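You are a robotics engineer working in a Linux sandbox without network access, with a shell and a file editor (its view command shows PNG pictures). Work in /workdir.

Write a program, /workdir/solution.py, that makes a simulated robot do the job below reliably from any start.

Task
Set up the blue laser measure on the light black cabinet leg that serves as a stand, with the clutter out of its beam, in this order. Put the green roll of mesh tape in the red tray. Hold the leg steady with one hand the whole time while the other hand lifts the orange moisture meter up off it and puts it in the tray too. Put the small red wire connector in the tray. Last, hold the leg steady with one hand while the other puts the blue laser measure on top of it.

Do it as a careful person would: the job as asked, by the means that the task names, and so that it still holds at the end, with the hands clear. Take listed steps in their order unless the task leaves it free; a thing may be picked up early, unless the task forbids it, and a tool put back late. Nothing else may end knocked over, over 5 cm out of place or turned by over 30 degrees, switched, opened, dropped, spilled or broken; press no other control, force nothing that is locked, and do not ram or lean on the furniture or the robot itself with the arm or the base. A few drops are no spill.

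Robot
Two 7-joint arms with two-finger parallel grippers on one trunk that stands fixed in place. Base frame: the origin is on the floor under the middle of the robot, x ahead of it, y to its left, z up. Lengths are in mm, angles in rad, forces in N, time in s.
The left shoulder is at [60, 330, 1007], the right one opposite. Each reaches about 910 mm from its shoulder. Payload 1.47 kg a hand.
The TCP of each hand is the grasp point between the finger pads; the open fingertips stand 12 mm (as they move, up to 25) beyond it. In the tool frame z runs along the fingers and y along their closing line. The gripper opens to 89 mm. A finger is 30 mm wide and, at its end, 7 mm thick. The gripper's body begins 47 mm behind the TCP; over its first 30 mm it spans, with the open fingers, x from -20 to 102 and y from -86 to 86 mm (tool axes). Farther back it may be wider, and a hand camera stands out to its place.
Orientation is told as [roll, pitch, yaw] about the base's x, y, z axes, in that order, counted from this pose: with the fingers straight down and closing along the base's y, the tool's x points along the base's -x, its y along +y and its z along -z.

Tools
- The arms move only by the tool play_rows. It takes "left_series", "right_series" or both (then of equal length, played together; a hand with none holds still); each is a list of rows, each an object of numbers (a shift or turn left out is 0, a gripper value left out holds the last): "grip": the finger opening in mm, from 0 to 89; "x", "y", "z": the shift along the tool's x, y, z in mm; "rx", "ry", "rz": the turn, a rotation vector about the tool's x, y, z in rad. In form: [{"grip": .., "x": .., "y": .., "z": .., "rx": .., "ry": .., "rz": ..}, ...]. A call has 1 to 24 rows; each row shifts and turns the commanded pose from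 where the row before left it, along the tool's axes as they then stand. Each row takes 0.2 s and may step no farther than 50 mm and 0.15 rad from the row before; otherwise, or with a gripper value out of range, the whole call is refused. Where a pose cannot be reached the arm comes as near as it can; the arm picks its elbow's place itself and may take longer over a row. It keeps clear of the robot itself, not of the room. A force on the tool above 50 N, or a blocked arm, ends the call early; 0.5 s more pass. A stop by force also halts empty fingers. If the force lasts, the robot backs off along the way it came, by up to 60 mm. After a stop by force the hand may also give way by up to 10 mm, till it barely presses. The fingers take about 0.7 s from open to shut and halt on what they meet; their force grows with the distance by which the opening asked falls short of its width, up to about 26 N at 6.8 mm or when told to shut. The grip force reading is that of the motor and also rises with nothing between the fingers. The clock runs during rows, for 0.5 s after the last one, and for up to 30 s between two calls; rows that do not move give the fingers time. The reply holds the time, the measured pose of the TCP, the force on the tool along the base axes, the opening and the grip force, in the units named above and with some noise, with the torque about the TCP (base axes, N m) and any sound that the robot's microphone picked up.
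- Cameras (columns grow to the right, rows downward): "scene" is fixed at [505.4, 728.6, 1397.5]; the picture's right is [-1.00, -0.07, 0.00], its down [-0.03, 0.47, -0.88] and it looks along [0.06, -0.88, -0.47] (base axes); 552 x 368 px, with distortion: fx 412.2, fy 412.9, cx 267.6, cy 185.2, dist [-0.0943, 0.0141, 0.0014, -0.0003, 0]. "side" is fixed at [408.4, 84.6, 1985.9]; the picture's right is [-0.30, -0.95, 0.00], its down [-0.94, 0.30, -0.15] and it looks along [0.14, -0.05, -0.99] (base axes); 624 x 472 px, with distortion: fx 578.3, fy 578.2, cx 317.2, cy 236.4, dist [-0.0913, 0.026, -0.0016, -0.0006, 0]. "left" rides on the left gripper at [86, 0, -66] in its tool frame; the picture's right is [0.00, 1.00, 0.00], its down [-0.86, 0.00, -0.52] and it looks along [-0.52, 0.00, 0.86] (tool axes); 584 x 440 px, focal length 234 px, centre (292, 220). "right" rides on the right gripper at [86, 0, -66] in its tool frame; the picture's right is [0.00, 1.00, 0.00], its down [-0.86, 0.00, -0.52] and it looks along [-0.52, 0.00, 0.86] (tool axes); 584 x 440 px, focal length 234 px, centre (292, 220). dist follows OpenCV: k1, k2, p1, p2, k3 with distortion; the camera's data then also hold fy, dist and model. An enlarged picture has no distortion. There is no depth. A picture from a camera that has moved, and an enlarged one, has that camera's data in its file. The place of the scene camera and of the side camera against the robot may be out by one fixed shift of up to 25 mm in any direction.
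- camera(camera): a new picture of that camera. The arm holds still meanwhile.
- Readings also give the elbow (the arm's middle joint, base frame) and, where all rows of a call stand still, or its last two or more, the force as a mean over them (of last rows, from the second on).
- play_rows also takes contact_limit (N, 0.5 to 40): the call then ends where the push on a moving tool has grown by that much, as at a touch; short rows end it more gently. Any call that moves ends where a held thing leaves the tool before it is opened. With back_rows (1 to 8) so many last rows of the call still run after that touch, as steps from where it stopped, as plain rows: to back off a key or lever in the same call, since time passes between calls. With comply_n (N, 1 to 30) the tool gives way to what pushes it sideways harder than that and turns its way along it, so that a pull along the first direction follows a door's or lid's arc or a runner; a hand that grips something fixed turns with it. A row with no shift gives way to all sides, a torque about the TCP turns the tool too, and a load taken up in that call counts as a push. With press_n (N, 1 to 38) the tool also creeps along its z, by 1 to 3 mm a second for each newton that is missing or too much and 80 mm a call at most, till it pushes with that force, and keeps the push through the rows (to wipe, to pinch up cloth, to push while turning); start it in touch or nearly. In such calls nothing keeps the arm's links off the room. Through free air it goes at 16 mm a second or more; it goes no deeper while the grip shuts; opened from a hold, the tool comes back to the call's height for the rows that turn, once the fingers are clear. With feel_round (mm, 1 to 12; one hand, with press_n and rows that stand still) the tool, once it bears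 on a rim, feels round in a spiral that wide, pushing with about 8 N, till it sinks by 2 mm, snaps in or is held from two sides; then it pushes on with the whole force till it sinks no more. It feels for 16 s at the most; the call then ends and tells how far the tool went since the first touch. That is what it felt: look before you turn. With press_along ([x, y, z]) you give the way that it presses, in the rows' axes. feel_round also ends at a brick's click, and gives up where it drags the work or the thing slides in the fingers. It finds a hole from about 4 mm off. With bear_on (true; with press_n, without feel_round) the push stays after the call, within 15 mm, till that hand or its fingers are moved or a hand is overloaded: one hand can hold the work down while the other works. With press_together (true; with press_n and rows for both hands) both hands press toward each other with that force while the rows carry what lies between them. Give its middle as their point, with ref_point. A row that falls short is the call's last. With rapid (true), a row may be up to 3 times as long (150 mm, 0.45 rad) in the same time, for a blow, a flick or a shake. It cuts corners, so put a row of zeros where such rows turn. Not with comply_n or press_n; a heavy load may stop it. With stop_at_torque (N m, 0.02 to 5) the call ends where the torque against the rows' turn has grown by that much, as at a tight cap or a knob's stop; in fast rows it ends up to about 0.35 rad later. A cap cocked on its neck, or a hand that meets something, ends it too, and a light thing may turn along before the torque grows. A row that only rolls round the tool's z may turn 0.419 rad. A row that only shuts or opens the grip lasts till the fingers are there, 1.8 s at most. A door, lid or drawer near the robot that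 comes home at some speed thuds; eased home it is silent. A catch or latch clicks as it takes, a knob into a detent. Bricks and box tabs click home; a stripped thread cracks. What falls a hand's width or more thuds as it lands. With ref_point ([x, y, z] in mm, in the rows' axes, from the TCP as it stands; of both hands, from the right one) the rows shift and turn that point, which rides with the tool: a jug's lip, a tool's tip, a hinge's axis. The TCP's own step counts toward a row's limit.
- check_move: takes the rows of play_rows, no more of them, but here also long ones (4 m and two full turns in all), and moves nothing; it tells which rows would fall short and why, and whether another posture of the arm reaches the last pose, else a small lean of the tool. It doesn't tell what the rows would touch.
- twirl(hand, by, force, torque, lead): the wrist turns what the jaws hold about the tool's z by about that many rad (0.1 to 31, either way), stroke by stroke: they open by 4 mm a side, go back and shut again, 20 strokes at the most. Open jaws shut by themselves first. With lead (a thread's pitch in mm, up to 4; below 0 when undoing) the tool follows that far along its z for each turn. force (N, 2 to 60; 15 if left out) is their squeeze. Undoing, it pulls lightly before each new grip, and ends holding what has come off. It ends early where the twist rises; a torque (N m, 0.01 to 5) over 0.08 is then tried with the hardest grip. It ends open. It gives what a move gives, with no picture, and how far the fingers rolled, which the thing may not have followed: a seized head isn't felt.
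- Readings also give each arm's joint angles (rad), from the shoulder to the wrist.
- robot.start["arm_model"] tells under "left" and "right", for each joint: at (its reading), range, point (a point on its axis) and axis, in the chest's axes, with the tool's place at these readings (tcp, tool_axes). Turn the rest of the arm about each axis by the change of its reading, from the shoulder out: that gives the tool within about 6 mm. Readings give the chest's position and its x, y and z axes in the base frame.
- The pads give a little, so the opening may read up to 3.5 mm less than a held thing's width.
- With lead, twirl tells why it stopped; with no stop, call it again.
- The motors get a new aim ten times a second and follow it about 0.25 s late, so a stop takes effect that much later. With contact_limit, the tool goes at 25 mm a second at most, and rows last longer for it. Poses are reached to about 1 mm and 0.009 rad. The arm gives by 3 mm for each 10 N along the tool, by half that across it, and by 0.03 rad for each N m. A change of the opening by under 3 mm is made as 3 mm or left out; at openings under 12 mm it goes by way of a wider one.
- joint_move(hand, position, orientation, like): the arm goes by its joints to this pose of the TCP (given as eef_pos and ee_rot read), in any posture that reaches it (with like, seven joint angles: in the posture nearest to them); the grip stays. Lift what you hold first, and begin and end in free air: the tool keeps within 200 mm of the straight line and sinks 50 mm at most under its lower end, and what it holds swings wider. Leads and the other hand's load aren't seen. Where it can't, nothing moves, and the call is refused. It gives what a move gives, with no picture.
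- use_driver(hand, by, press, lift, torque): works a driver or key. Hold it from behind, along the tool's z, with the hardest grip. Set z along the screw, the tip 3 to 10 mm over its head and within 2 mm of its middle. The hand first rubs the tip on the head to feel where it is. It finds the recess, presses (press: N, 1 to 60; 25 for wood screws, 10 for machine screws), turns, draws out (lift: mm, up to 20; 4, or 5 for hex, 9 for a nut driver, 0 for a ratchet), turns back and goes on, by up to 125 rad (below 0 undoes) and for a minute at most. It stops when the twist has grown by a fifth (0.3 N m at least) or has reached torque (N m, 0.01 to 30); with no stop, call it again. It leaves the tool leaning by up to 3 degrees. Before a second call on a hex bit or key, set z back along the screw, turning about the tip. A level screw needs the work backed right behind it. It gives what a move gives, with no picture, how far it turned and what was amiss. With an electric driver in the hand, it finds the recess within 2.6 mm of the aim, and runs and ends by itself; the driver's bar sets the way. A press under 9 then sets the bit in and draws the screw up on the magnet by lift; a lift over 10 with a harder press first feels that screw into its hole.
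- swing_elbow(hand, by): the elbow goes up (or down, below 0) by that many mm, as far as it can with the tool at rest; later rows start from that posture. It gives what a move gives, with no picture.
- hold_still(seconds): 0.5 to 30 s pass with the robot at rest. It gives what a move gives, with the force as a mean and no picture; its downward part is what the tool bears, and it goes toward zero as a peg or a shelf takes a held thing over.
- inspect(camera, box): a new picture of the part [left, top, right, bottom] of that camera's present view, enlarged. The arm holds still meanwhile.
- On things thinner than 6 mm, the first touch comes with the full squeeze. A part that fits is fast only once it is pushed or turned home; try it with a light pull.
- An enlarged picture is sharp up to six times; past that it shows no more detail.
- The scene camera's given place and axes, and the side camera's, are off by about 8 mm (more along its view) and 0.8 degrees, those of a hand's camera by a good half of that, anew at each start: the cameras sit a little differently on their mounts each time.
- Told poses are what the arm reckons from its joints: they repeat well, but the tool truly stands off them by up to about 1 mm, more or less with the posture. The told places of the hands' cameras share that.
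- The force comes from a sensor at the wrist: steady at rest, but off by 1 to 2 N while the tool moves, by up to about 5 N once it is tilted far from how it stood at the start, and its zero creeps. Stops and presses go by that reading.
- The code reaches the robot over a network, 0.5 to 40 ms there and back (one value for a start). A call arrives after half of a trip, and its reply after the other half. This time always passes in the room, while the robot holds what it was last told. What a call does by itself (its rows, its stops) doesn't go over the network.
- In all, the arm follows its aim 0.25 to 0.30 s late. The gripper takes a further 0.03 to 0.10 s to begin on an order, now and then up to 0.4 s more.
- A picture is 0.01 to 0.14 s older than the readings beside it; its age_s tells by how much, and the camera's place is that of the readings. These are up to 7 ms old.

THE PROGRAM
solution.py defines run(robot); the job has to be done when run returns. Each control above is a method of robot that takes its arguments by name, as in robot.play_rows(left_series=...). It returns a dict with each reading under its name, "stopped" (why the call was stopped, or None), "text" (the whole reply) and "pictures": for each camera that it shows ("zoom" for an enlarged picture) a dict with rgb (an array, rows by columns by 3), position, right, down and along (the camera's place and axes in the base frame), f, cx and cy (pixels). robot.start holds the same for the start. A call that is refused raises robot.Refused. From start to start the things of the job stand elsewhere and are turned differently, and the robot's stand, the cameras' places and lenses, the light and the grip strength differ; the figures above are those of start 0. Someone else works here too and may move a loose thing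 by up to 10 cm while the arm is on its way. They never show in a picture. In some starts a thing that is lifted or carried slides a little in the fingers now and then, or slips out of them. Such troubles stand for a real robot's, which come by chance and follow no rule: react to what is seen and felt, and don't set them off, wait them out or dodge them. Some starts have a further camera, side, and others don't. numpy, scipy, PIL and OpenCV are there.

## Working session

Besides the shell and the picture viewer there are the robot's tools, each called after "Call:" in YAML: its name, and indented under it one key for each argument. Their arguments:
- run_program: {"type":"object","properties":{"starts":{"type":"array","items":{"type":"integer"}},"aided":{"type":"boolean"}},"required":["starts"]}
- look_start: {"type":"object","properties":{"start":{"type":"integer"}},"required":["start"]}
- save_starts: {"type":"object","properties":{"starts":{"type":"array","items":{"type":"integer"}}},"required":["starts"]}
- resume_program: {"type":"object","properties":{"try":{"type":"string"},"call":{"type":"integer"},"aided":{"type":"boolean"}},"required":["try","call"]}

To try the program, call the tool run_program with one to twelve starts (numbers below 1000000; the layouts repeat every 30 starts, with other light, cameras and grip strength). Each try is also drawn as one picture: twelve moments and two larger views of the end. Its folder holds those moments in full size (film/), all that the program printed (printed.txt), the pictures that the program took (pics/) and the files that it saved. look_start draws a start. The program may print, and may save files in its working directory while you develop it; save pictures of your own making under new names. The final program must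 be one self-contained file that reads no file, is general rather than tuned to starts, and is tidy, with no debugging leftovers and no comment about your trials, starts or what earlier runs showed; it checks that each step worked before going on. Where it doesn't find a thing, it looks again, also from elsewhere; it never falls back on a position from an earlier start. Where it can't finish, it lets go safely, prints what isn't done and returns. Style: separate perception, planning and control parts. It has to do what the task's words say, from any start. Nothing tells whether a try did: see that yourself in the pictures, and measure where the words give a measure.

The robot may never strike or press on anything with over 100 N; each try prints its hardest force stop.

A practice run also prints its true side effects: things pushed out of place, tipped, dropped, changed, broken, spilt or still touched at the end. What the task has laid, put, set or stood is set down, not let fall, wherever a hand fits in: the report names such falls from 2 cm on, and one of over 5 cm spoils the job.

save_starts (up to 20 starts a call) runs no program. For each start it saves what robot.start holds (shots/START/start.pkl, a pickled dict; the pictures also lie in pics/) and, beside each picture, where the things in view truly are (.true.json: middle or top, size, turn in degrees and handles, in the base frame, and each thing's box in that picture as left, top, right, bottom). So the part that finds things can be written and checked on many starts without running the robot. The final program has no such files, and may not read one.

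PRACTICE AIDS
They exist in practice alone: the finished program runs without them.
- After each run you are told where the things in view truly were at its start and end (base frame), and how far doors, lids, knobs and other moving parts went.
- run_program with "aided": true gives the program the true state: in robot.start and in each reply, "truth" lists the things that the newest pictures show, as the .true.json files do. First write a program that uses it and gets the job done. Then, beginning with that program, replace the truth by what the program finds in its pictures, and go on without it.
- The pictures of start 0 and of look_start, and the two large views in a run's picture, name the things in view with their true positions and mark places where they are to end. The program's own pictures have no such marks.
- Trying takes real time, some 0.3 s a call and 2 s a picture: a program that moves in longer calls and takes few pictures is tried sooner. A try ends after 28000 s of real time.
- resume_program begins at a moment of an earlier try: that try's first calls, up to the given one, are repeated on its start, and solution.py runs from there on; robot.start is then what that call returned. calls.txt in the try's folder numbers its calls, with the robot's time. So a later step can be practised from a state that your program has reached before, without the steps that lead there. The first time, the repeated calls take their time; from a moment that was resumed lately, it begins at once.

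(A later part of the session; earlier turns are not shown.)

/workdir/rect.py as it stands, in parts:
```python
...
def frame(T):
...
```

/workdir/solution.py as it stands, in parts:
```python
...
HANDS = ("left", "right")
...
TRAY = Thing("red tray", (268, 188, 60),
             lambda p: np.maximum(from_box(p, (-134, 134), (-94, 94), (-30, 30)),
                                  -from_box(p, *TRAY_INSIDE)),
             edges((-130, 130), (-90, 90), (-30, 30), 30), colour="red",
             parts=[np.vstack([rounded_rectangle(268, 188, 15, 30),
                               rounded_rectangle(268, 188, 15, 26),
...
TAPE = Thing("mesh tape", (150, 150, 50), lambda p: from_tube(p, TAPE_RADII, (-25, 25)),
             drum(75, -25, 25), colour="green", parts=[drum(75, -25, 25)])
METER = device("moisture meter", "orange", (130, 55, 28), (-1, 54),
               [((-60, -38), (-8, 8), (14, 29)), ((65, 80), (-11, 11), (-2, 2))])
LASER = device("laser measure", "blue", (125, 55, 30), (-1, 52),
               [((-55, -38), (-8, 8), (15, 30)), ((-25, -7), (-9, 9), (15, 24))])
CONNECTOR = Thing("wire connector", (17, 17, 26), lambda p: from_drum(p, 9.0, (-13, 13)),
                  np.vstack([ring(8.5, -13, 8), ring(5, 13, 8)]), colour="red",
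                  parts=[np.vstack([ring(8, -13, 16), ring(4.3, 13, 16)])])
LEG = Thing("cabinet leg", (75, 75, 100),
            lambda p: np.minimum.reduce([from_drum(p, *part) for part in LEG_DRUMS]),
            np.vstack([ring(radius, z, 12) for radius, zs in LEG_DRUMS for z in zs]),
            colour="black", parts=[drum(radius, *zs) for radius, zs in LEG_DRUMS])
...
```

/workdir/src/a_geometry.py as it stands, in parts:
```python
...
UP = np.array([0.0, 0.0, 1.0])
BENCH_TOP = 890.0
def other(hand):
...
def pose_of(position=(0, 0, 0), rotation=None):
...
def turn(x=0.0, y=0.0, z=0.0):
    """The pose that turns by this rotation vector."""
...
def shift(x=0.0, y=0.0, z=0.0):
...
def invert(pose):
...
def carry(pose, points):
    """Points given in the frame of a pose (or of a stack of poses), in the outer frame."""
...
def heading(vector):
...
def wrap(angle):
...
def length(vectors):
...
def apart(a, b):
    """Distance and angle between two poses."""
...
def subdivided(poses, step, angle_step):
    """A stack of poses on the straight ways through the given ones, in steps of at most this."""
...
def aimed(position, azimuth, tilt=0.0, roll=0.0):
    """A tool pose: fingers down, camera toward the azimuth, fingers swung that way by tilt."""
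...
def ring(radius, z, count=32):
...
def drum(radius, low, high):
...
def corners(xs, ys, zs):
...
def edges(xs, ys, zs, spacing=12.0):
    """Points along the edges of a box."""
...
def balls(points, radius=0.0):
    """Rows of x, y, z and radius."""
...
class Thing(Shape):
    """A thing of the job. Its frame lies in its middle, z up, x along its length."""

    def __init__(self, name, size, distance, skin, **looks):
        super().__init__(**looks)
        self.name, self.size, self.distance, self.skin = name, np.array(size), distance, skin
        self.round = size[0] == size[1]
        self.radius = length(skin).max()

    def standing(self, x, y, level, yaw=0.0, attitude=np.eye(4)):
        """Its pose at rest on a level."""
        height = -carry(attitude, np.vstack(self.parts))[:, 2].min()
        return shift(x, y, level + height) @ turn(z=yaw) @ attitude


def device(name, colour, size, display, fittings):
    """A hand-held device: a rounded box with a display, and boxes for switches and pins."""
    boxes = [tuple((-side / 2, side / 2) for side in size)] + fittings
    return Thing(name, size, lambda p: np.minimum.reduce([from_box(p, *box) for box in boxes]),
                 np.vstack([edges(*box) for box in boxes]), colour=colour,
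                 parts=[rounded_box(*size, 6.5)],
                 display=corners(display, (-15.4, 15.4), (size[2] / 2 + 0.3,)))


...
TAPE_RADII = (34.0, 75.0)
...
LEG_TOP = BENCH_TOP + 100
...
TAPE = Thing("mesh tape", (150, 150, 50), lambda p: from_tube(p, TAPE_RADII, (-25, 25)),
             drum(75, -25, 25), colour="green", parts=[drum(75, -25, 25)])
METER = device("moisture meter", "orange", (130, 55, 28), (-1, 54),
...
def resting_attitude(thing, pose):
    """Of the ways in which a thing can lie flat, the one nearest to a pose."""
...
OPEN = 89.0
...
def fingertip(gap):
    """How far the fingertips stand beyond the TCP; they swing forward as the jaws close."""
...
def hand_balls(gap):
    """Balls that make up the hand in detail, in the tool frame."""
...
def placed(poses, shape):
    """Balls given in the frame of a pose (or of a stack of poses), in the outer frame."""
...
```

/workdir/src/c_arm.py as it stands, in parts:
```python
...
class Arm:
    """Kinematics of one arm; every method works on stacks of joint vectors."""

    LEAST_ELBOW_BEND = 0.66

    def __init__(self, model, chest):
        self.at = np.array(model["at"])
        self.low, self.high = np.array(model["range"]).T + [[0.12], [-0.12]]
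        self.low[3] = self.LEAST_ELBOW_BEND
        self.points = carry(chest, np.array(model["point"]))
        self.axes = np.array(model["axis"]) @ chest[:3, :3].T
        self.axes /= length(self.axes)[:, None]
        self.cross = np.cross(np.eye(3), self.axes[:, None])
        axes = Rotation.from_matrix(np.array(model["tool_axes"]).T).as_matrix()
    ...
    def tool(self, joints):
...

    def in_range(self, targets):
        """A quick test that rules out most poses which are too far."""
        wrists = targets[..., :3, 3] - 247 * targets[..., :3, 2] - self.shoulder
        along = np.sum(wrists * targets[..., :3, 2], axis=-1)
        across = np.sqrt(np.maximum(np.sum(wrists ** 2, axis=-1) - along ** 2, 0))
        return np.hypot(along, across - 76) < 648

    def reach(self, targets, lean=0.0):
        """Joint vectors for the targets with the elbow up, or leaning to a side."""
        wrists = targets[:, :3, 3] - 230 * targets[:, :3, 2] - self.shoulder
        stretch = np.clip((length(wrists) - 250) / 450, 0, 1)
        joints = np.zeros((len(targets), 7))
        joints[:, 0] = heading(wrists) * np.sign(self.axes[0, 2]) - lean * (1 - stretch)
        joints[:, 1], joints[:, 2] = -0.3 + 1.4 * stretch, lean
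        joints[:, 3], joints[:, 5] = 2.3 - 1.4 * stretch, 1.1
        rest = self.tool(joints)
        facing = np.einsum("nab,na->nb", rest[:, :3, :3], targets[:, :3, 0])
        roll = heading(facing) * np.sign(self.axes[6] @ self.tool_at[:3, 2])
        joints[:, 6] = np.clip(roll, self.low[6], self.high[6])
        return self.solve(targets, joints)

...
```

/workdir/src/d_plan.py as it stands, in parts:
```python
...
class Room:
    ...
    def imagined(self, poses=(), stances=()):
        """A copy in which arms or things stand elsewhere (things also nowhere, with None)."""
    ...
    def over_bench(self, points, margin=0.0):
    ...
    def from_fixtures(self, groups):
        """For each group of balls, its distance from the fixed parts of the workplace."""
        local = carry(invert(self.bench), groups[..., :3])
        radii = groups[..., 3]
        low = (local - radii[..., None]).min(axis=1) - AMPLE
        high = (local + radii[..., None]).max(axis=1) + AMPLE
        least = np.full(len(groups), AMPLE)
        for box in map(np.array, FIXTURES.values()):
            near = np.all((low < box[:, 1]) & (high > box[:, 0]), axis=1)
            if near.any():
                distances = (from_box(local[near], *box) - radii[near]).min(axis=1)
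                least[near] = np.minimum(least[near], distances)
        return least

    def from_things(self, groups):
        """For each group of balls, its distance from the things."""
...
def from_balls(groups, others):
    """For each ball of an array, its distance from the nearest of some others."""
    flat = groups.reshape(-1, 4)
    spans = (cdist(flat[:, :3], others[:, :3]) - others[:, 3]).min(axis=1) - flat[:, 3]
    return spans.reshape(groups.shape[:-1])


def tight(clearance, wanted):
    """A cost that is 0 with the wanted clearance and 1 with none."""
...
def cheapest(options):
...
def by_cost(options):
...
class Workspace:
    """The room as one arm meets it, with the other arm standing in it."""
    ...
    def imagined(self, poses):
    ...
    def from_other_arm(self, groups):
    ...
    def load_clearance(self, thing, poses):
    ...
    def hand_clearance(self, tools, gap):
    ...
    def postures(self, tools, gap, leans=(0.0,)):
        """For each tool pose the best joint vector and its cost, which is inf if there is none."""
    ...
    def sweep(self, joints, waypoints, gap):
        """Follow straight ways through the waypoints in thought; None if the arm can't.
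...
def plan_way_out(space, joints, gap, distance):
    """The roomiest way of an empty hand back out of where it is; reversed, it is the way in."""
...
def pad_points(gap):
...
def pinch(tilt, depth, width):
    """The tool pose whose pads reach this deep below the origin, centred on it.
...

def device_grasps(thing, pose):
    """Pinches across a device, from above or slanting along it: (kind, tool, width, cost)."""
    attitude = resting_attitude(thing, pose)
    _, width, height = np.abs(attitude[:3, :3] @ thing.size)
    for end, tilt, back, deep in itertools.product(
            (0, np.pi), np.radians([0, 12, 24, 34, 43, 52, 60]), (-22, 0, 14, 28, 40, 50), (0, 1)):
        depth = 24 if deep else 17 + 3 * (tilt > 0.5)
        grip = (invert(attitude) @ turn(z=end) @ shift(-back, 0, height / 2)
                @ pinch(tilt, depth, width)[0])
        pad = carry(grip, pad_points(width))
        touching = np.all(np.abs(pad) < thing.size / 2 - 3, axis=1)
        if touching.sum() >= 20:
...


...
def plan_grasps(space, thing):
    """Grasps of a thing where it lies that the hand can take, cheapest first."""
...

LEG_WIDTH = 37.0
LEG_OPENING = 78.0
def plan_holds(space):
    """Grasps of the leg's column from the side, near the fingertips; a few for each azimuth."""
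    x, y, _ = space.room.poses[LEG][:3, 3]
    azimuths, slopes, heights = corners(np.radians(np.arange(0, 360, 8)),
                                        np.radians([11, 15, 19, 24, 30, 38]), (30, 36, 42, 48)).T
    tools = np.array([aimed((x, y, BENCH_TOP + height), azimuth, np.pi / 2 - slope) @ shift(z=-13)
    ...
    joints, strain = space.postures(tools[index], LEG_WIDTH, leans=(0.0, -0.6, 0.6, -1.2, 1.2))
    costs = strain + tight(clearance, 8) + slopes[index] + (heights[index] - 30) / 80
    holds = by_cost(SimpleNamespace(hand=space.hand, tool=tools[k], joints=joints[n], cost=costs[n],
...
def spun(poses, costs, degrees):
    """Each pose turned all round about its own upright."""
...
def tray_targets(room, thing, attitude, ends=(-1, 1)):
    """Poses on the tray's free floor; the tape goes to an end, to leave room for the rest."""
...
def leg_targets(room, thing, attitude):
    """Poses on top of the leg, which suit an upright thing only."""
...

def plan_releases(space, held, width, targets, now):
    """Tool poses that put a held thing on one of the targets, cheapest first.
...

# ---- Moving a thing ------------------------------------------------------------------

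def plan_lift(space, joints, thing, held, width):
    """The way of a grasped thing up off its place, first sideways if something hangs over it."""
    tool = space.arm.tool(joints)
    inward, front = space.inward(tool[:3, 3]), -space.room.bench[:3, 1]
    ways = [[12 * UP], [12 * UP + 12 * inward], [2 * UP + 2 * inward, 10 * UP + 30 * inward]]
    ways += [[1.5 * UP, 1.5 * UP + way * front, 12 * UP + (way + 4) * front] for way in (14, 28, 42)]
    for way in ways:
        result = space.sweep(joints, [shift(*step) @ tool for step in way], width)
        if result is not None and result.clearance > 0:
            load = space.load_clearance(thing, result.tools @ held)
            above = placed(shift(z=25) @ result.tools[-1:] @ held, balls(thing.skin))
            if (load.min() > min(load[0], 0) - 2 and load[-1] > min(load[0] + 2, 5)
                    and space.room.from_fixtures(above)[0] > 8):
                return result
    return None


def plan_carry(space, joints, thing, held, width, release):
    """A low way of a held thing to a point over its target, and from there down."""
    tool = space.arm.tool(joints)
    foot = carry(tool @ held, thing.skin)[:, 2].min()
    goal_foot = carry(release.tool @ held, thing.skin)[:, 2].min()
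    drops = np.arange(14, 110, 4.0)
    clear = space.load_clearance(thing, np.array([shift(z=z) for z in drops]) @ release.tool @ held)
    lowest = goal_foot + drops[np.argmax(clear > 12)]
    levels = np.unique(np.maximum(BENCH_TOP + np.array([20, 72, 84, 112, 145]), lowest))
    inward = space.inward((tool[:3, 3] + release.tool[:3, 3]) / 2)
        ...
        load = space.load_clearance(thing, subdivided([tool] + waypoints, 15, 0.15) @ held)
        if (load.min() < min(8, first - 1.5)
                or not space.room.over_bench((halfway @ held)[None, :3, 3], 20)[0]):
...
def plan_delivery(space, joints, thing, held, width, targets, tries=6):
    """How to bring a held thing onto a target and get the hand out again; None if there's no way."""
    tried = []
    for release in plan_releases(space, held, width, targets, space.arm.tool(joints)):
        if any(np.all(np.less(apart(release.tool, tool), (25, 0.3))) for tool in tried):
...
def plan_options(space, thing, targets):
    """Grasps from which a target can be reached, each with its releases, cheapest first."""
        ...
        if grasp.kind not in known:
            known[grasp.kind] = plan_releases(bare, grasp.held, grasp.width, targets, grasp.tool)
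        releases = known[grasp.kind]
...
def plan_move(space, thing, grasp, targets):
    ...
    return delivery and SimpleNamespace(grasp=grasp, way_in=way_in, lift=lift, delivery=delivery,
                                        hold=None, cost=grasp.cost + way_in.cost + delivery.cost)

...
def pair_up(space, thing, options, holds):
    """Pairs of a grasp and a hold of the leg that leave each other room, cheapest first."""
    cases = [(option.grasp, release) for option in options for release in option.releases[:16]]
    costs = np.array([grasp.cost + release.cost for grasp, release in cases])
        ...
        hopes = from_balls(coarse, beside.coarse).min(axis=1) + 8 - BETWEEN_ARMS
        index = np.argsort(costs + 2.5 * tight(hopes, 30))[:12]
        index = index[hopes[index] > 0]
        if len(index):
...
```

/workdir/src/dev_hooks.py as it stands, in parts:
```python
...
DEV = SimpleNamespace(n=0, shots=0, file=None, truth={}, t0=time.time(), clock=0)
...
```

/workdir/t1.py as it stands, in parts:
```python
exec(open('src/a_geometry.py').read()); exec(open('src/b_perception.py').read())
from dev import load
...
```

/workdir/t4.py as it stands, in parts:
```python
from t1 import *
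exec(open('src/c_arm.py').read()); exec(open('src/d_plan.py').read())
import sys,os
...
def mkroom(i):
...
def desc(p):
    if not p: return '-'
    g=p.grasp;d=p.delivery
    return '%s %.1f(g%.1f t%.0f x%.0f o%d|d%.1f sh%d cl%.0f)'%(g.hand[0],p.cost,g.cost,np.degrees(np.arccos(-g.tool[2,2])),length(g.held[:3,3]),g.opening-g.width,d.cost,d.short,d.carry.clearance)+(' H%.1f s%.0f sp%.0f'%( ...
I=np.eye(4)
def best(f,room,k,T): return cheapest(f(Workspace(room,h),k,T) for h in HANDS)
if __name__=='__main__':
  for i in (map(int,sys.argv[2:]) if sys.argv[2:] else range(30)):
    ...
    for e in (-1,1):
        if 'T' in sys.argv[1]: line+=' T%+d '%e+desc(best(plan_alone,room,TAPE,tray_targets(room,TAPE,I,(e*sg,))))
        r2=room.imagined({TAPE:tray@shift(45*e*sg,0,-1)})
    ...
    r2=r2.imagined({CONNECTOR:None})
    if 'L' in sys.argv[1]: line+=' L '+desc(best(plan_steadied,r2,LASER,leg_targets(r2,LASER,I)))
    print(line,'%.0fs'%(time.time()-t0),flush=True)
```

```bash
cd /workdir && export OMP_NUM_THREADS=1 && cat > t7.py <<'EOF'
from t4 import *
def stage(room,k,T):
    for h in HANDS:
        sp=Workspace(room,h); G=plan_grasps(sp,k); O=plan_options(sp,k,T); H=plan_holds(Workspace(room,other(h)))
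        P=pair_up(sp,k,O,H) if O and H else []
        print('  ',k.name[:5],h,'grasps',len(G),sorted({int(round(np.degrees(np.arccos(-g.tool[2,2])))) for g in G}),'options',len(O),sorted({int(round(np.degrees(np.arccos(-o.grasp.tool[2,2])))) for o in O}),'holds',len(H),sorted({int(np.degrees(wrap(x.azimuth-heading(room.bench[:,0])))%360) for x in H}),'pairs',len(P))
        for p in P[:4]:
            hw=plan_way_out(Workspace(room,other(h)),p.hold.joints,78,90); wi=plan_way_out(p.space,p.grasp.joints,p.grasp.opening,90)
            b=p.space.imagined({k:None}); li=plan_lift(b,p.grasp.joints,k,p.grasp.held,p.grasp.width); de=li and plan_delivery(b,li.path[-1],k,p.grasp.held,p.grasp.width,T,3)
            print('      ',np.round(p.grasp.kind,1).tolist(),'%.1f sp %.0f'%(p.cost,p.spare),'holdway',hw and round(hw.clearance),'in',bool(wi),'lift',bool(li),'deliv',bool(de))
for a in sys.argv[1:]:
    i=int(a[1:]); s,room=mkroom(i); tray=room.poses[TRAY]; B=invert(room.bench); sg=np.sign(tray[:3,0]@room.bench[:3,1])
    print(a,'tray',(B@tray)[:2,3],'tape',(B@room.poses[TAPE])[:2,3],[int(length((room.poses[TAPE][:3,3]-room.arms[h].shoulder)[:2])) for h in HANDS])
    for e in ((-1,1) if a[0]=='M' else (1,)):
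        r2=room.imagined({TAPE:tray@shift(45*e*sg,0,-1)})
        if a[0]=='M': stage(r2,METER,tray_targets(r2,METER,I))
        if a[0]=='L': r2=r2.imagined({METER:None,CONNECTOR:None}); stage(r2,LASER,leg_targets(r2,LASER,I))
EOF
python t7.py M18 M23 M25 M4 L8 L18 L28 L29
```

```text
M18 tray [-120.  140.] tape [-125.  439.] [664, 881]
   moist left grasps 160 [0, 12, 24, 34, 43, 52, 60] options 95 [0, 12, 24, 34, 43, 52] holds 0 [] pairs 0
   moist right grasps 4 [60] options 0 [] holds 79 [2, 9, 18, 26, 34, 42, 49, 58, 65, 74, 81, 90, 98, 138, 226, 234, 242, 250, 258, 266, 274, 282, 290, 298, 306, 314, 322, 330, 337, 346, 353] pairs 0
   moist left grasps 160 [0, 12, 24, 34, 43, 52, 60] options 95 [0, 12, 24, 34, 43, 52] holds 0 [] pairs 0
   moist right grasps 4 [60] options 0 [] holds 79 [2, 9, 18, 26, 34, 42, 49, 58, 65, 74, 81, 90, 98, 138, 226, 234, 242, 250, 258, 266, 274, 282, 290, 298, 306, 314, 322, 330, 337, 346, 353] pairs 0
M23 tray [-120.  195.] tape [-92. 490.] [870, 689]
   moist left grasps 59 [24, 34, 43, 52, 60] options 38 [24, 34, 43, 52] holds 3 [127] pairs 0
   moist right grasps 39 [34, 43, 52, 60] options 19 [34, 43, 52] holds 34 [39, 47, 55, 62, 71, 78, 86, 95, 103, 111, 119, 127] pairs 6
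       [3.1, 0.6, 50.0, 0.0] 3.2 sp 49 holdway 1 in True lift False deliv False
       [3.1, 0.6, 50.0, 0.0] 3.2 sp 43 holdway 10 in True lift False deliv False
       [3.1, 0.6, 40.0, 0.0] 3.6 sp 40 holdway 1 in True lift False deliv False
       [3.1, 0.6, 40.0, 0.0] 3.6 sp 34 holdway 10 in True lift False deliv False
   moist left grasps 59 [24, 34, 43, 52, 60] options 38 [24, 34, 43, 52] holds 3 [127] pairs 0
   moist right grasps 39 [34, 43, 52, 60] options 19 [34, 43, 52] holds 34 [39, 47, 55, 62, 71, 78, 86, 95, 103, 111, 119, 127] pairs 6
       [3.1, 0.6, 50.0, 0.0] 3.2 sp 49 holdway 1 in True lift False deliv False
       [3.1, 0.6, 50.0, 0.0] 3.3 sp 43 holdway 10 in True lift False deliv False
       [3.1, 0.6, 40.0, 0.0] 3.6 sp 40 holdway 1 in True lift False deliv False
       [3.1, 0.6, 40.0, 0.0] 3.6 sp 34 holdway 10 in True lift False deliv False
M25 tray [-110.  171.] tape [-91. 420.] [1027, 904]
   moist left grasps 17 [52, 60] options 0 [] holds 25 [65, 74, 81, 90, 98, 106, 114, 122, 130] pairs 0
   moist right grasps 0 [] options 0 [] holds 45 [2, 9, 18, 26, 34, 42, 49, 58, 65, 74, 81, 90, 98, 106, 114, 122, 130] pairs 0
   moist left grasps 17 [52, 60] options 2 [52] holds 25 [65, 74, 81, 90, 98, 106, 114, 122, 130] pairs 0
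   moist right grasps 0 [] options 0 [] holds 45 [2, 9, 18, 26, 34, 42, 49, 58, 65, 74, 81, 90, 98, 106, 114, 122, 130] pairs 0
M4 tray [-74. 163.] tape [-152.  390.] [859, 576]
   moist left grasps 35 [43, 52, 60] options 14 [43, 52] holds 43 [78, 86, 95, 103, 111, 119, 127, 135, 143, 207, 215, 222, 230, 239, 247] pairs 9
       [3.1, 0.8, 40.0, 0.0] 5.6 sp 22 holdway 8 in False lift False deliv False
       [3.1, 0.8, 50.0, 0.0] 5.8 sp 29 holdway 8 in False lift False deliv False
       [3.1, 0.8, 28.0, 0.0] 5.9 sp 18 holdway 8 in False lift False deliv False
       [3.1, 0.8, 50.0, 0.0] 6.0 sp 22 holdway 8 in False lift False deliv False
   moist right grasps 59 [24, 34, 43, 52, 60] options 38 [24, 34, 43, 52] holds 48 [22, 31, 39, 47, 55, 62, 71, 78, 86, 95, 103, 111, 119, 127, 135, 143, 150] pairs 13
       [3.1, 0.4, 50.0, 1.0] 3.0 sp 53 holdway 7 in True lift True deliv False
       [3.1, 0.4, 14.0, 0.0] 3.0 sp 33 holdway 7 in True lift False deliv False
       [3.1, 0.4, 50.0, 1.0] 3.0 sp 48 holdway 8 in True lift False deliv False
       [3.1, 0.4, 14.0, 0.0] 3.0 sp 28 holdway 7 in True lift False deliv False
   moist left grasps 35 [43, 52, 60] options 14 [43, 52] holds 43 [78, 86, 95, 103, 111, 119, 127, 135, 143, 207, 215, 222, 230, 239, 247] pairs 7
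       [3.1, 0.8, 50.0, 0.0] 5.5 sp 29 holdway 8 in False lift False deliv False
       [3.1, 0.8, 40.0, 0.0] 5.6 sp 22 holdway 8 in False lift False deliv False
       [3.1, 0.8, 28.0, 0.0] 5.7 sp 18 holdway 8 in False lift False deliv False
       [3.1, 0.8, 50.0, 0.0] 5.7 sp 22 holdway 8 in False lift False deliv False
   moist right grasps 59 [24, 34, 43, 52, 60] options 35 [24, 34, 43, 52] holds 48 [22, 31, 39, 47, 55, 62, 71, 78, 86, 95, 103, 111, 119, 127, 135, 143, 150] pairs 13
       [3.1, 0.4, 14.0, 0.0] 3.2 sp 33 holdway 7 in True lift False deliv False
       [3.1, 0.4, 14.0, 0.0] 3.3 sp 28 holdway 7 in True lift False deliv False
       [3.1, 0.4, 28.0, 0.0] 3.5 sp 46 holdway 7 in True lift False deliv False
       [3.1, 0.4, 28.0, 0.0] 3.5 sp 29 holdway 8 in True lift False deliv False
L8 tray [-146.  145.] tape [-101.  432.] [857, 612]
   laser left grasps 22 [34, 43, 52] options 22 [34, 43, 52] holds 25 [103, 111, 119, 127, 167, 175, 183, 191, 230, 239, 247] pairs 10
       [3.1, 0.6, 50.0, 0.0] 4.4 sp 7 holdway 3 in False lift False deliv False
       [3.1, 0.8, 40.0, 0.0] 4.4 sp 4 holdway 3 in False lift False deliv False
       [3.1, 0.6, 50.0, 1.0] 4.5 sp 3 holdway 5 in False lift False deliv False
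       [3.1, 0.6, 50.0, 0.0] 4.5 sp 5 holdway 5 in False lift False deliv False
   laser right grasps 0 [] options 0 [] holds 49 [14, 22, 31, 39, 47, 55, 62, 71, 78, 86, 95, 103, 111, 119, 127, 167, 175, 183, 191] pairs 0
L18 tray [-120.  140.] tape [-125.  439.] [664, 881]
   laser left grasps 94 [0, 12, 24, 34, 43, 52, 60] options 94 [0, 12, 24, 34, 43, 52, 60] holds 0 [] pairs 0
   laser right grasps 0 [] options 0 [] holds 129 [2, 9, 18, 26, 34, 42, 49, 58, 65, 74, 81, 90, 98, 106, 122, 130, 138, 145, 154, 162, 170, 178, 186, 194, 202, 209, 217, 226, 234, 242, 250, 258, 266, 274, 282, 290, 298, 306, 314, 322, 330, 337, 346, 353] pairs 0
L28 tray [-120.  143.] tape [-75. 368.] [564, 723]
   laser left grasps 139 [0, 12, 24, 34, 43, 52, 60] options 110 [0, 12, 24, 34, 43, 52, 60] holds 36 [114, 122, 130, 138, 145, 154, 162, 170, 178, 186, 194, 202] pairs 0
   laser right grasps 0 [] options 0 [] holds 111 [2, 9, 18, 26, 34, 42, 49, 58, 65, 74, 145, 154, 162, 170, 178, 186, 194, 202, 209, 217, 226, 234, 242, 250, 258, 266, 274, 282, 290, 298, 306, 314, 322, 330, 337, 346, 353] pairs 0
L29 tray [-151.  121.] tape [-108.  502.] [879, 631]
   laser left grasps 70 [0, 12, 24, 34, 43, 52, 60] options 70 [0, 12, 24, 34, 43, 52, 60] holds 33 [103, 111, 119, 127, 167, 175, 183, 191, 230, 239, 247] pairs 5
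       [0.0, 0.8, 14.0, 0.0] 4.2 sp 3 holdway 7 in True lift True deliv False
       [0.0, 0.4, 40.0, 0.0] 4.3 sp 6 holdway 7 in True lift True deliv False
       [0.0, 0.4, 50.0, 0.0] 4.4 sp 7 holdway 7 in True lift True deliv False
       [0.0, 0.9, 28.0, 0.0] 4.6 sp 5 holdway 10 in True lift True deliv False
   laser right grasps 0 [] options 0 [] holds 62 [6, 14, 22, 31, 39, 47, 55, 62, 71, 78, 86, 95, 103, 111, 119, 127, 167, 175, 183, 191, 230] pairs 0
```

```bash
cd /workdir && export OMP_NUM_THREADS=1 && cat > t8.py <<'EOF'
from t4 import *
for i in map(int,sys.argv[1:]):
    s,room=mkroom(i); room=room.imagined({METER:None,CONNECTOR:None,TAPE:None})
    H=plan_holds(Workspace(room,'right')); az0=heading(room.bench[:,0]); x,y,_=room.poses[LEG][:3,3]
    print(i)
    for h in sorted(H,key=lambda h:(wrap(h.azimuth-az0-np.pi),h.cost)):
        sp=Workspace(room.imagined(stances={'right':(h.joints,37)}),'left')
        P,_=leg_targets(room,LASER,I); c=sp.from_other_arm(placed(P,balls(LASER.skin)))
        best=[]
        for tilt,back in ((0,50),(.42,50),(.75,50),(1.05,50)):
            T=P@turn(z=np.pi)@shift(-back,0,15)@pinch(tilt,20,55)[0]
            q,st=sp.postures(T,69); d=np.minimum(sp.from_other_arm(placed(T,hand_balls(69))),c); d[~np.isfinite(st)]=-99
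            best.append('%d@%d'%(d.max(),np.degrees(heading(T[np.argmax(d),:3,0])-az0)%360))
        print('  az',int(np.degrees(h.azimuth-az0)%360),'slope %.0f'%np.degrees(np.arcsin(-h.tool[2,2])),'z %.0f'%(h.tool[2,3]-890),'cost %.1f'%h.cost,'laser',c.max().round(),best)
EOF
python t8.py 28 29
```

```text
28
  az 114 slope 38 z 44 cost 1.8 laser -4.0 ['-4@219', '-4@29', '-4@29', '-4@210']
  az 114 slope 38 z 50 cost 2.0 laser -4.0 ['-3@210', '-3@29', '-3@29', '-3@210']
  az 114 slope 38 z 56 cost 2.1 laser 1.0 ['-3@9', '-1@19', '-2@210', '-1@210']
  az 122 slope 30 z 48 cost 0.8 laser 1.0 ['-3@219', '0@29', '0@29', '0@29']
  az 122 slope 38 z 44 cost 0.9 laser -4.0 ['-4@219', '-4@39', '-4@39', '-4@220']
  az 122 slope 30 z 54 cost 0.9 laser 2.0 ['-1@219', '1@29', '0@29', '1@29']
  az 130 slope 38 z 44 cost 0.8 laser -4.0 ['-4@229', '-4@39', '-4@39', '-4@40']
  az 130 slope 30 z 42 cost 0.8 laser 5.0 ['0@239', '4@39', '4@39', '4@220']
  az 130 slope 38 z 50 cost 0.9 laser -4.0 ['-4@229', '-4@39', '-4@39', '-4@220']
  az 138 slope 38 z 44 cost 0.9 laser -4.0 ['-4@39', '-4@39', '-4@39', '-4@40']
  az 138 slope 38 z 50 cost 1.0 laser -4.0 ['-4@39', '-4@39', '-4@39', '-4@40']
  az 138 slope 38 z 56 cost 1.0 laser 1.0 ['-4@239', '0@39', '0@39', '-2@40']
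  az 146 slope 38 z 44 cost 1.0 laser -4.0 ['-4@39', '-4@39', '-4@39', '-4@40']
  az 146 slope 38 z 50 cost 1.0 laser -4.0 ['-3@49', '-3@49', '-3@49', '-3@49']
  az 146 slope 38 z 56 cost 1.1 laser 2.0 ['-3@250', '-1@49', '-2@49', '-1@49']
  az 154 slope 38 z 44 cost 1.0 laser -4.0 ['-4@260', '-4@69', '-4@69', '-4@260']
  az 154 slope 38 z 50 cost 1.0 laser -4.0 ['-3@250', '-3@69', '-3@69', '-3@250']
  az 154 slope 38 z 56 cost 1.1 laser 2.0 ['-3@49', '-1@59', '-2@59', '-1@250']
  az 162 slope 38 z 44 cost 1.0 laser -4.0 ['-4@260', '-4@80', '-4@80', '-4@260']
  az 162 slope 38 z 50 cost 1.0 laser -4.0 ['-4@260', '-4@80', '-4@59', '-4@260']
  az 162 slope 38 z 56 cost 1.1 laser 1.0 ['-4@59', '-1@69', '-2@59', '-2@260']
  az 170 slope 38 z 44 cost 1.0 laser -4.0 ['-4@270', '-4@80', '-4@80', '-4@80']
  az 170 slope 38 z 50 cost 1.0 laser -4.0 ['-4@270', '-4@80', '-4@80', '-4@80']
  az 170 slope 38 z 56 cost 1.1 laser 1.0 ['-4@270', '0@69', '0@69', '-2@270']
  az 178 slope 38 z 44 cost 0.9 laser -4.0 ['-4@80', '-4@80', '-4@80', '-4@80']
  az 178 slope 38 z 50 cost 1.0 laser -4.0 ['-4@80', '-4@80', '-4@80', '-4@80']
  az 178 slope 38 z 56 cost 1.0 laser 1.0 ['-5@80', '0@80', '0@80', '-2@80']
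  az 186 slope 38 z 44 cost 0.8 laser -4.0 ['-4@80', '-4@80', '-4@80', '-4@80']
  az 186 slope 30 z 42 cost 0.8 laser 2.0 ['0@80', '2@100', '1@89', '1@270']
  az 186 slope 38 z 50 cost 0.9 laser -4.0 ['-3@89', '-3@89', '-3@89', '-4@80']
  az 194 slope 30 z 42 cost 0.7 laser 2.0 ['0@89', '2@100', '0@89', '0@270']
  az 194 slope 30 z 48 cost 0.8 laser -1.0 ['-1@100', '0@100', '-4@310', '-4@310']
  az 194 slope 24 z 53 cost 0.8 laser 5.0 ['-1@100', '4@100', '-3@89', '-3@270']
  az 202 slope 24 z 53 cost 0.9 laser 6.0 ['-1@100', '6@109', '-4@89', '-4@270']
  az 202 slope 24 z 47 cost 0.9 laser 7.0 ['0@100', '7@109', '-1@89', '-1@320']
  az 202 slope 30 z 42 cost 0.9 laser 3.0 ['0@310', '3@109', '0@310', '0@310']
29
  az 103 slope 24 z 53 cost 1.2 laser 6.0 ['0@4', '6@194', '3@194', '5@194']
  az 103 slope 30 z 48 cost 1.2 laser 1.0 ['-3@4', '0@194', '0@194', '0@194']
  az 103 slope 30 z 42 cost 1.3 laser 3.0 ['0@355', '3@194', '3@194', '3@194']
  az 111 slope 24 z 53 cost 0.9 laser 5.0 ['-1@14', '4@205', '4@205', '2@24']
  az 111 slope 30 z 48 cost 0.9 laser -1.0 ['-1@205', '0@24', '0@24', '0@24']
  az 111 slope 38 z 44 cost 0.9 laser -4.0 ['-4@4', '-4@14', '-4@14', '-4@24']
  az 119 slope 38 z 44 cost 0.9 laser -4.0 ['-4@225', '-4@34', '-4@34', '-4@24']
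  az 119 slope 38 z 50 cost 1.0 laser -4.0 ['-3@215', '-3@34', '-3@34', '-4@24']
  az 119 slope 38 z 56 cost 1.0 laser 2.0 ['-3@14', '-1@24', '-2@24', '-1@24']
  az 127 slope 38 z 44 cost 1.1 laser -4.0 ['-4@225', '-4@44', '-4@44', '-4@24']
  az 127 slope 38 z 50 cost 1.1 laser -4.0 ['-4@225', '-4@44', '-4@24', '-4@24']
  az 127 slope 38 z 56 cost 1.2 laser 1.0 ['-4@24', '-1@34', '-2@24', '-3@34']
  az 167 slope 38 z 44 cost 1.0 laser -4.0 ['-4@265', '-4@84', '-4@84', '-4@64']
  az 167 slope 30 z 54 cost 1.0 laser 2.0 ['-1@265', '1@74', '0@74', '1@74']
  az 167 slope 38 z 50 cost 1.0 laser -4.0 ['-4@265', '-4@84', '-4@64', '-4@64']
  az 175 slope 30 z 54 cost 0.9 laser 3.0 ['-2@74', '2@84', '0@84', '1@85']
  az 175 slope 38 z 44 cost 0.9 laser -4.0 ['-4@74', '-4@84', '-4@84', '-4@85']
  az 175 slope 38 z 50 cost 1.0 laser -4.0 ['-4@74', '-4@84', '-4@84', '-4@85']
  az 183 slope 30 z 54 cost 0.9 laser 2.0 ['-1@84', '1@94', '-1@84', '0@94']
  az 183 slope 38 z 44 cost 1.0 laser -4.0 ['-4@84', '-4@84', '-4@84', '-4@85']
  az 183 slope 38 z 50 cost 1.0 laser -4.0 ['-4@84', '-4@84', '-4@84', '-4@85']
  az 191 slope 30 z 54 cost 1.1 laser 0.0 ['-2@94', '0@105', '0@94', '0@94']
  az 191 slope 38 z 44 cost 1.1 laser -4.0 ['-4@84', '-4@84', '-4@84', '-4@85']
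  az 191 slope 38 z 50 cost 1.1 laser -4.0 ['-3@94', '-3@94', '-3@94', '-3@94']
  az 230 slope 38 z 56 cost 1.0 laser 2.0 ['-3@335', '-1@134', '-2@134', '-1@134']
  az 230 slope 38 z 44 cost 1.1 laser -4.0 ['-4@124', '-4@124', '-4@124', '-4@124']
  az 230 slope 38 z 50 cost 1.1 laser -4.0 ['-3@134', '-3@134', '-3@134', '-3@134']
  az 239 slope 38 z 44 cost 0.9 laser -4.0 ['-4@344', '-4@154', '-4@154', '-4@134']
  az 239 slope 30 z 48 cost 0.9 laser -1.0 ['-1@145', '0@145', '0@145', '0@145']
  az 239 slope 24 z 53 cost 1.0 laser 5.0 ['-1@335', '4@145', '4@145', '4@145']
  az 247 slope 24 z 53 cost 1.1 laser 6.0 ['0@344', '6@154', '3@154', '5@154']
  az 247 slope 30 z 48 cost 1.1 laser 1.0 ['-3@344', '0@154', '0@154', '0@154']
  az 247 slope 30 z 54 cost 1.1 laser 2.0 ['-1@344', '1@154', '0@154', '1@154']
```

```bash
cd /workdir && export OMP_NUM_THREADS=1 && python - <<'EOF'
p='src/d_plan.py'; s=open(p).read()
def rep(a,b,new):
    global s
    i=s.index(a); j=s.index(b,i) if b else len(s)
    s=s[:i]+new+s[j:]
rep("def device_grasps(","LEG_WIDTH = 37.0",'''def grasp_of(kind, tool, held, width, cost):
    """Grasps of one kind hold a thing alike; held is its pose in the tool frame."""
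    return SimpleNamespace(kind=kind, tool=tool, held=held, width=round(width), cost=cost)


def device_grasps(thing, pose):
    """Pinches across a device, from above or slanting along it; a skew one turns it square."""
    attitude = resting_attitude(thing, pose)
    _, width, height = np.abs(attitude[:3, :3] @ thing.size)
    for end, tilt, back, deep in itertools.product(
            (0, np.pi), np.radians([0, 12, 24, 34, 43, 52, 60]), (-22, 0, 14, 28, 40, 50), (0, 1)):
        seat = invert(attitude) @ turn(z=end) @ shift(-back, 0, height / 2)
        grip, _ = pinch(tilt, 24 if deep else 17 + 3 * (tilt > 0.5), width)
        pad = carry(seat @ grip, pad_points(width))
        touching = np.all(np.abs(pad) < thing.size / 2 - 3, axis=1)
        if touching.sum() >= 20:
            cost = 0.3 * tilt ** 2 + (pad[touching, 0].mean() / 55) ** 2 + 18 / touching.sum()
            for skew in (0, -0.25, 0.25) if back > 20 else (0,):
                yield grasp_of((end, tilt, back, deep), pose @ seat @ turn(z=skew) @ grip,
                               invert(seat @ grip), width, cost + 5 * abs(skew))


def tape_grasps(thing, pose):
    """Pinches of the roll's wall, with one finger in the hole."""
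    inner, outer = TAPE_RADII
    for side, tilt, depth in itertools.product(
            (-1, 1), np.radians([0, 12, 24, 32, 40, 52]), (22, 30, 38)):
        grip, spread = pinch(tilt, depth, 45)
        if spread < 25:
            wall = np.sqrt(inner ** 2 - spread ** 2)
            grip = shift(0, side * (outer + wall) / 2, thing.size[2] / 2) @ grip
            for azimuth in np.radians(np.arange(0, 360, 15)):
                yield grasp_of((side, tilt, depth), pose @ turn(z=azimuth) @ grip, invert(grip),
                               outer - wall, 2.5 * tilt ** 2 + 15 / depth)


def connector_grasps(thing, pose):
    """Pinches across the connector, upright or lying."""
    lying = abs(pose[2, 2]) < 0.7
    azimuths = (heading(pose[:, 2]) + np.radians([-20, 0, 20, 160, 180, 200]) if lying
                else np.radians(np.arange(0, 360, 20)))
    top = thing.size[0 if lying else 2] / 2
    for tilt, spare in itertools.product(np.radians([0, 15, 30, 42, 52]), (5.5, 9)):
        grip = shift(z=top) @ pinch(tilt, 2 * top - spare, 15)[0]
        for azimuth in azimuths:
            tool = shift(*pose[:3, 3]) @ turn(z=azimuth) @ grip
            cost = tilt ** 2 + 8 / (2 * top - spare) + lying * abs(tool[:3, 1] @ pose[:3, 2])
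            yield grasp_of((tilt, spare, lying * azimuth), tool,
                           invert(tool) @ pose if lying else invert(grip), 15, cost)


GRASPS = {TAPE: tape_grasps, METER: device_grasps, LASER: device_grasps,
          CONNECTOR: connector_grasps}


def plan_grasps(space, thing):
    """Grasps of a thing where it lies that the hand can take, cheapest first."""
    grasps = list(GRASPS[thing](thing, space.room.poses[thing]))
    tools, widths = np.array([g.tool for g in grasps]), np.array([g.width for g in grasps])
    near = space.arm.in_range(tools)
    openings, fits = np.zeros(len(tools)), np.full(len(tools), np.inf)
    around = space.imagined({thing: None})
    for width in np.unique(widths[near]):
        index = np.flatnonzero(near & (widths == width))
        shut = around.hand_clearance(tools[index], width)
        for spare in (28, 20, 12):
            clearance = space.hand_clearance(tools[index], width + spare)
            fit = np.where((clearance > 2) & (shut > 1.5), tight(clearance, 7) + 4 / spare, np.inf)
            better = fit < fits[index]
            openings[index[better]], fits[index[better]] = width + spare, fit[better]
    index = np.flatnonzero(np.isfinite(fits))
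    joints, strain = space.postures(tools[index], OPEN, leans=(0.0, -0.7, 0.7))
    for n, k in enumerate(index):
        grasps[k].hand, grasps[k].joints, grasps[k].opening = space.hand, joints[n], openings[k]
        grasps[k].cost += fits[k] + strain[n]
    return by_cost(grasps[k] for k in index[np.isfinite(strain)])


''')
s=s.replace("np.radians([11, 15, 19, 24, 30, 38]), (30, 36, 42, 48)).T","np.radians([11, 15, 19, 22, 25, 28, 32]), (30, 36, 42, 48)).T")
s=s.replace("costs = strain + tight(clearance, 8) + slopes[index] + (heights[index] - 30) / 80","costs = strain + tight(clearance, 8) + 4 * slopes[index] ** 2 + (heights[index] - 30) / 80")
rep("def plan_releases(","# ---- Moving a thing",'''def bench_targets(space, thing):
    """Poses on the free bench; the more easy grasps the hand has there, the cheaper."""
    room = space.room
    pose = room.poses[thing]
    level = thing.standing(0, 0, BENCH_TOP, 0, resting_attitude(thing, pose))[2, 3]
    offsets = corners(*[np.arange(-420, 421, 15 if thing is TAPE else 30)] * 2, (0,))
    places = (pose[:3, 3] + offsets @ room.bench[:3, :3].T) * [1, 1, 0] + level * UP
    places = places[room.over_bench(places, 0.8 * thing.radius)
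                    & (length(places - space.arm.shoulder) < 920)]
    if not len(places):
        return np.zeros((0, 4, 4)), np.zeros(0)
    poses = np.array([pose_of(place, pose[:3, :3]) for place in places])
    poses, _ = spun(poses, places[:, 0], 360 if thing.round else 20)
    grasps = [g for g in GRASPS[thing](thing, pose) if g.cost < 3.5]
    grasps = grasps[::len(grasps) // 150 + 1]
    stretch = space.arm.stretch(poses[:, None] @ invert(pose) @ np.array([g.tool for g in grasps]))
    ease = np.exp(-np.array([g.cost for g in grasps]) - np.maximum(abs(stretch - 500) / 45 - 2, 0))
    ease = np.mean(ease * (stretch < Arm.LONGEST_STRETCH - 8), axis=1)
    clearance = room.imagined({thing: None}).from_things(placed(poses, balls(thing.skin[::2], 35)))
    costs = (-np.log(ease + 1e-9) + 1.5 * tight(clearance + 35, 60)
             + length((poses - pose)[:, :3, 3]) / 600)
    index = np.flatnonzero((ease > 0) & (clearance + 35 > 6))
    return poses[index], costs[index] - costs[index].min(initial=10)


def pitched(poses, tools, angle):
    """Poses turned about the tools' closing lines, by an angle that makes the tools steeper."""
    spins = Rotation.from_rotvec(tools[:, :3, 1] * -angle).as_matrix()
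    result = poses.copy()
    result[:, :3, :3] = spins @ poses[:, :3, :3]
    return result


def plan_releases(space, thing, held, width, targets, now):
    """Tool poses that put a held thing on one of the targets, cheapest first.

    Where the hand doesn't fit in all the way, it lets go a few mm short, or with one end of
    the thing down first.
    """
    poses, costs = targets
    index = np.argsort(costs, kind="stable")
    releases = []
    for short, pitch in ((0, 0), (5, 0), (0, 0.1), (10, 0), (0, 0.18), (15, 0), (0, 0.25)):
        if not len(index) or len(releases) > 8:
            break
        if pitch and (thing is TAPE or poses[0, 2, 3] > LEG_TOP):
            continue
        ends = pitched(poses[index], poses[index] @ invert(held), pitch)
        feet = [carry(stack, thing.skin)[..., 2].min(axis=1) for stack in (poses[index], ends)]
        falls = feet[0] - feet[1] + short
        ends[:, 2, 3] += falls
        tools = ends @ invert(held)
        kept = np.flatnonzero(space.arm.in_range(tools))[:450]
        clearance = space.hand_clearance(tools[kept], width + 8)
        kept, clearance = kept[clearance > 1.5], clearance[clearance > 1.5]
        cost = (costs[index[kept]] + falls[kept] / 6 + 1.5 * tight(clearance, 8)
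                + 0.1 * apart(tools[kept], now)[1])
        order = np.argsort(cost)[:100]
        _, strain = space.postures(tools[kept[order]], width)
        releases += [SimpleNamespace(tool=tools[kept[k]], target=poses[index[kept[k]]],
                                     short=short, cost=cost[k] + strain[n])
                     for n, k in enumerate(order) if np.isfinite(strain[n])]
        index = np.delete(index, kept)
    return by_cost(releases)


''')
rep("def plan_lift(","def plan_carry(",'''def plan_lift(space, joints, thing, held, width):
    """The way of a grasped thing up off its place.

    It goes inward too where the arm is stretched, it tips up where the arm has no room
    above, and it first slides out where something hangs over the thing.
    """
    tool = space.arm.tool(joints)
    inward, front = space.inward(tool[:3, 3]), -space.room.bench[:3, 1]
    ways = [[12 * UP], [12 * UP + 12 * inward], [2 * UP + 2 * inward, 10 * UP + 30 * inward]]
    ways += [[1.5 * UP, 1.5 * UP + way * front, 12 * UP + (way + 4) * front] for way in (14, 28, 42)]
    for way, pitch in [(way, 0) for way in ways] + [(way, -0.07) for way in ways[:2]]:
        start = pitched((tool @ held)[None], tool[None], pitch)[0] @ invert(held)
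        result = space.sweep(joints, [shift(*step) @ start for step in way], width)
        if result is not None and result.clearance > 0:
            load = space.load_clearance(thing, result.tools @ held)
            above = placed(shift(z=25) @ result.tools[-1:] @ held, balls(thing.skin))
            if (load.min() > min(load[0], 0) - 2 and load[-1] > min(load[0] + 2, 5)
                    and space.room.from_fixtures(above)[0] > 8):
                return result
    return None


''')
s=s.replace("    lowest = goal_foot + drops[np.argmax(clear > 12)]\n","    needed = np.clip(clear[:12].max() - 1.5, 2, 8)\n    lowest = goal_foot + drops[np.argmax(clear > 1.3 * needed)]\n")
s=s.replace("if (load.min() < min(8, first - 1.5)","if (load.min() < min(needed, first - 1.5)")
s=s.replace("plan_releases(space, held, width, targets, space.arm.tool(joints))","plan_releases(space, thing, held, width, targets, space.arm.tool(joints))")
s=s.replace("known[grasp.kind] = plan_releases(bare, grasp.held, grasp.width, targets, grasp.tool)","known[grasp.kind] = plan_releases(bare, thing, grasp.held, grasp.width, targets,\n                                              grasp.tool)")
s=s.replace("for release in option.releases[:16]]","for release in option.releases[:30]]").replace("2.5 * tight(hopes, 30))[:12]","2.5 * tight(hopes, 30))[:40]").replace("index = index[hopes[index] > 0]","index = index[hopes[index] > -8]")
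s+='''

def plan_drag(space, thing, targets):
    """A slide of a thing over the bench, under the shut fingertips; None if there's none."""
    pose = space.room.poses[thing]
    poses, costs = targets
    index = np.flatnonzero(apart(poses, pose)[1] < 0.01)
    if thing.bare is None or pose[2, 2] < 0.98 or pose[2, 3] > LEG_TOP or not len(index):
        return None
    tools, effort = [], []
    for point, tilt, side in itertools.product(
            carry(pose, thing.bare), np.radians([25, 38, 48, 56, 62, 67]), np.radians([0, -15, 15])):
        tools.append(aimed(point, heading(point - space.arm.shoulder) + side, tilt)
                     @ shift(15, 0, 1 - fingertip(0)))
        effort.append(0.3 * tilt ** 2 + abs(side) + length((point - space.arm.shoulder)[:2]) / 300)
    tools = shift(z=8) @ np.array(tools)
    joints, strain = space.postures(tools, 0)
    effort = np.where(space.hand_clearance(tools, 0) > 6, effort + strain, np.inf)
    bare = space.imagined({thing: None})
    for k in np.argsort(effort)[:6]:
        way_in = np.isfinite(effort[k]) and plan_way_out(space, joints[k], 0, 60)
        for n in index[np.argsort(costs[index])][:25] if way_in else ():
            slide = shift(*(poses[n] - pose)[:2, 3])
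            passing = placed(subdivided([pose, slide @ pose], 10, 1), balls(thing.skin))
            way = bare.sweep(joints[k], [shift(z=-8) @ slide @ tools[k]], 0)
            if way and way.clearance > 3 and bare.room.from_things(passing)[1:].min(initial=0) > -1:
                way_out = plan_way_out(bare, way.path[-1], 0, 60)
                if way_out:
                    touch = SimpleNamespace(hand=space.hand, tool=tools[k], opening=0)
                    return SimpleNamespace(touch=touch, way_in=way_in, slide=slide, way_out=way_out,
                                           target=slide @ pose, cost=costs[n] + strain[k] + 1)
    return None


def plan_relocation(room, thing, hands, plan_step):
    """A drag or a move on the bench after which plan_step(room) succeeds best.

    If none does that, the one that leaves the thing handiest.
    """
    plans = []
    for worker in HANDS:
        targets = bench_targets(Workspace(room, worker), thing)
        for hand, planner in itertools.product(hands, (plan_drag, plan_alone)):
            plan = planner(Workspace(room, hand), thing, targets) if len(targets[0]) else None
            if plan:
                then = plan_step(room.imagined({thing: plan.target}))
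                plan.then = then  #DEV
                plan.cost += (then.cost if then else 20) + (planner is plan_alone)
                plan.targets = targets
                plans.append(plan)
    return cheapest(plans)
'''
s=s.replace("hold=None, cost=grasp.cost + way_in.cost + delivery.cost)","hold=None, target=delivery.target,\n                                        cost=grasp.cost + way_in.cost + delivery.cost)")
open(p,'w').write(s)

p='src/c_arm.py'; s=open(p).read()
rep("    def in_range(","    def reach(",'''    def stretch(self, targets):
        """How far from the shoulder the forearm has to end for these tool poses."""
        wrists = targets[..., :3, 3] - 247 * targets[..., :3, 2] - self.shoulder
        along = np.sum(wrists * targets[..., :3, 2], axis=-1)
        across = np.sqrt(np.maximum(np.sum(wrists ** 2, axis=-1) - along ** 2, 0))
        return np.hypot(along, across - 76)

    def in_range(self, targets):
        return self.stretch(targets) < self.LONGEST_STRETCH

''')
s=s.replace("    LEAST_ELBOW_BEND = 0.66\n","    LEAST_ELBOW_BEND = 0.66\n    LONGEST_STRETCH = 648.0\n")
open(p,'w').write(s)

p='src/a_geometry.py'; s=open(p).read()
s=s.replace('''    """A thing of the job. Its frame lies in its middle, z up, x along its length."""

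    def __init__(self, name, size, distance, skin, **looks):
        super().__init__(**looks)
''','''    """A thing of the job. Its frame lies in its middle, z up, x along its length.

    distance tells how far points are from it, skin holds points along its edges, and bare
    the points of its top where a finger may press.
    """

    def __init__(self, name, size, distance, skin, bare=None, **looks):
        super().__init__(**looks)
        self.bare = bare
''')
s=s.replace("np.vstack([edges(*box) for box in boxes]), colour=colour,","np.vstack([edges(*box) for box in boxes]),\n                 corners((18, 38), (0,), (size[2] / 2,)), colour=colour,")
s=s.replace('drum(75, -25, 25), colour="green"','drum(75, -25, 25), ring(54, 25, 12), colour="green"')
open(p,'w').write(s)
p='src/d_plan.py'; s=open(p).read()
s=s.replace('''        """For each group of balls, its distance from the fixed parts of the workplace."""
''','''        """For each group of balls, its distance from the fixed parts of the workplace."""
''')
s=s.replace("spans = (cdist(flat[:, :3], others[:, :3]) - others[:, 3]).min(axis=1) - flat[:, 3]","spans = (cdist(flat[:, :3], others[:, :3]) - others[:, 3]).min(axis=1) - flat[:, 3]")
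open(p,'w').write(s)
EOF
python - <<'EOF'
s=open('/workdir/t4.py').read()
s=s.replace("    if not p: return '-'\n","    if not p: return '-'\n    if hasattr(p,'touch'): return 'drag %s t%.0f %s %.1f'%(p.touch.hand[0],np.degrees(np.arccos(-p.touch.tool[2,2])),p.slide[:2,3],p.cost)\n")
s=s.replace("if __name__","""def full(f,room,k,T,limit=4.5):
    step=lambda r:best(f,r,k,T); p=step(room); out=desc(p)
    for n in range(2):
        if p and p.cost<limit or k is METER: break
        r=plan_relocation(room,k,HANDS,step)
        if not r or (p and r.cost>p.cost+2): break
        room=room.imagined({k:r.target}); p=r.then; out+=' => '+desc(r)+' to %s => '%(invert(room.bench)@r.target)[:2,3]+desc(p)
    return out
if __name__""")
s=s.replace("desc(best(plan_steadied,r2,LASER,leg_targets(r2,LASER,I)))","full(plan_steadied,r2,LASER,leg_targets(r2,LASER,I))").replace("desc(best(plan_alone,room,TAPE,tray_targets(room,TAPE,I,(e*sg,))))","full(plan_alone,room,TAPE,tray_targets(room,TAPE,I,(e*sg,)),6)")
open('/workdir/t4.py','w').write(s)
EOF
python t4.py M 4 18 23 25; python t4.py L 7 28 29
```

```text
 4 M-1 r 4.5(g1.1 t34 x45 o28|d2.2 sh0 cl5) H0.8 s15 sp32 M+1 r 5.7(g1.6 t34 x57 o28|d3.2 sh0 cl2) H0.7 s11 sp31 31s
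18 M-1 r 5.5(g1.9 t60 x51 o28|d3.0 sh0 cl7) H0.7 s11 sp49 M+1 r 5.7(g1.9 t60 x51 o28|d3.1 sh0 cl7) H0.7 s11 sp49 23s
23 M-1 r 4.0(g1.4 t34 x55 o28|d1.7 sh0 cl6) H0.7 s11 sp47 M+1 r 4.1(g1.4 t34 x55 o28|d1.8 sh0 cl6) H0.7 s11 sp47 17s
25 M-1 r 6.4(g2.4 t52 x31 o28|d3.3 sh0 cl5) H0.7 s11 sp37 M+1 r 7.5(g2.6 t52 x34 o28|d4.2 sh0 cl5) H0.7 s11 sp41 14s
 7 L - => drag l t48 [-403. -191.] 4.4 to [-316.   58.] => l 2.9(g0.8 t12 x32 o28|d0.6 sh0 cl7) H0.6 s11 sp12 12s
28 L l 4.7(g1.2 t24 x45 o28|d0.5 sh0 cl16) H1.1 s25 sp4 => l 4.6(g0.6 t0 x18 o28|d0.4 sh0 cl11) to [-191.  392.] => r 2.7(g1.0 t43 x34 o28|d0.4 sh0 cl8) H0.8 s11 sp18 41s
29 L l 4.8(g1.3 t12 x53 o28|d0.7 sh0 cl10) H1.2 s22 sp6 => drag l t25 [-148. -361.] 3.7 to [-181.  333.] => r 2.7(g1.1 t34 x34 o28|d0.5 sh0 cl5) H0.7 s11 sp19 35s
```

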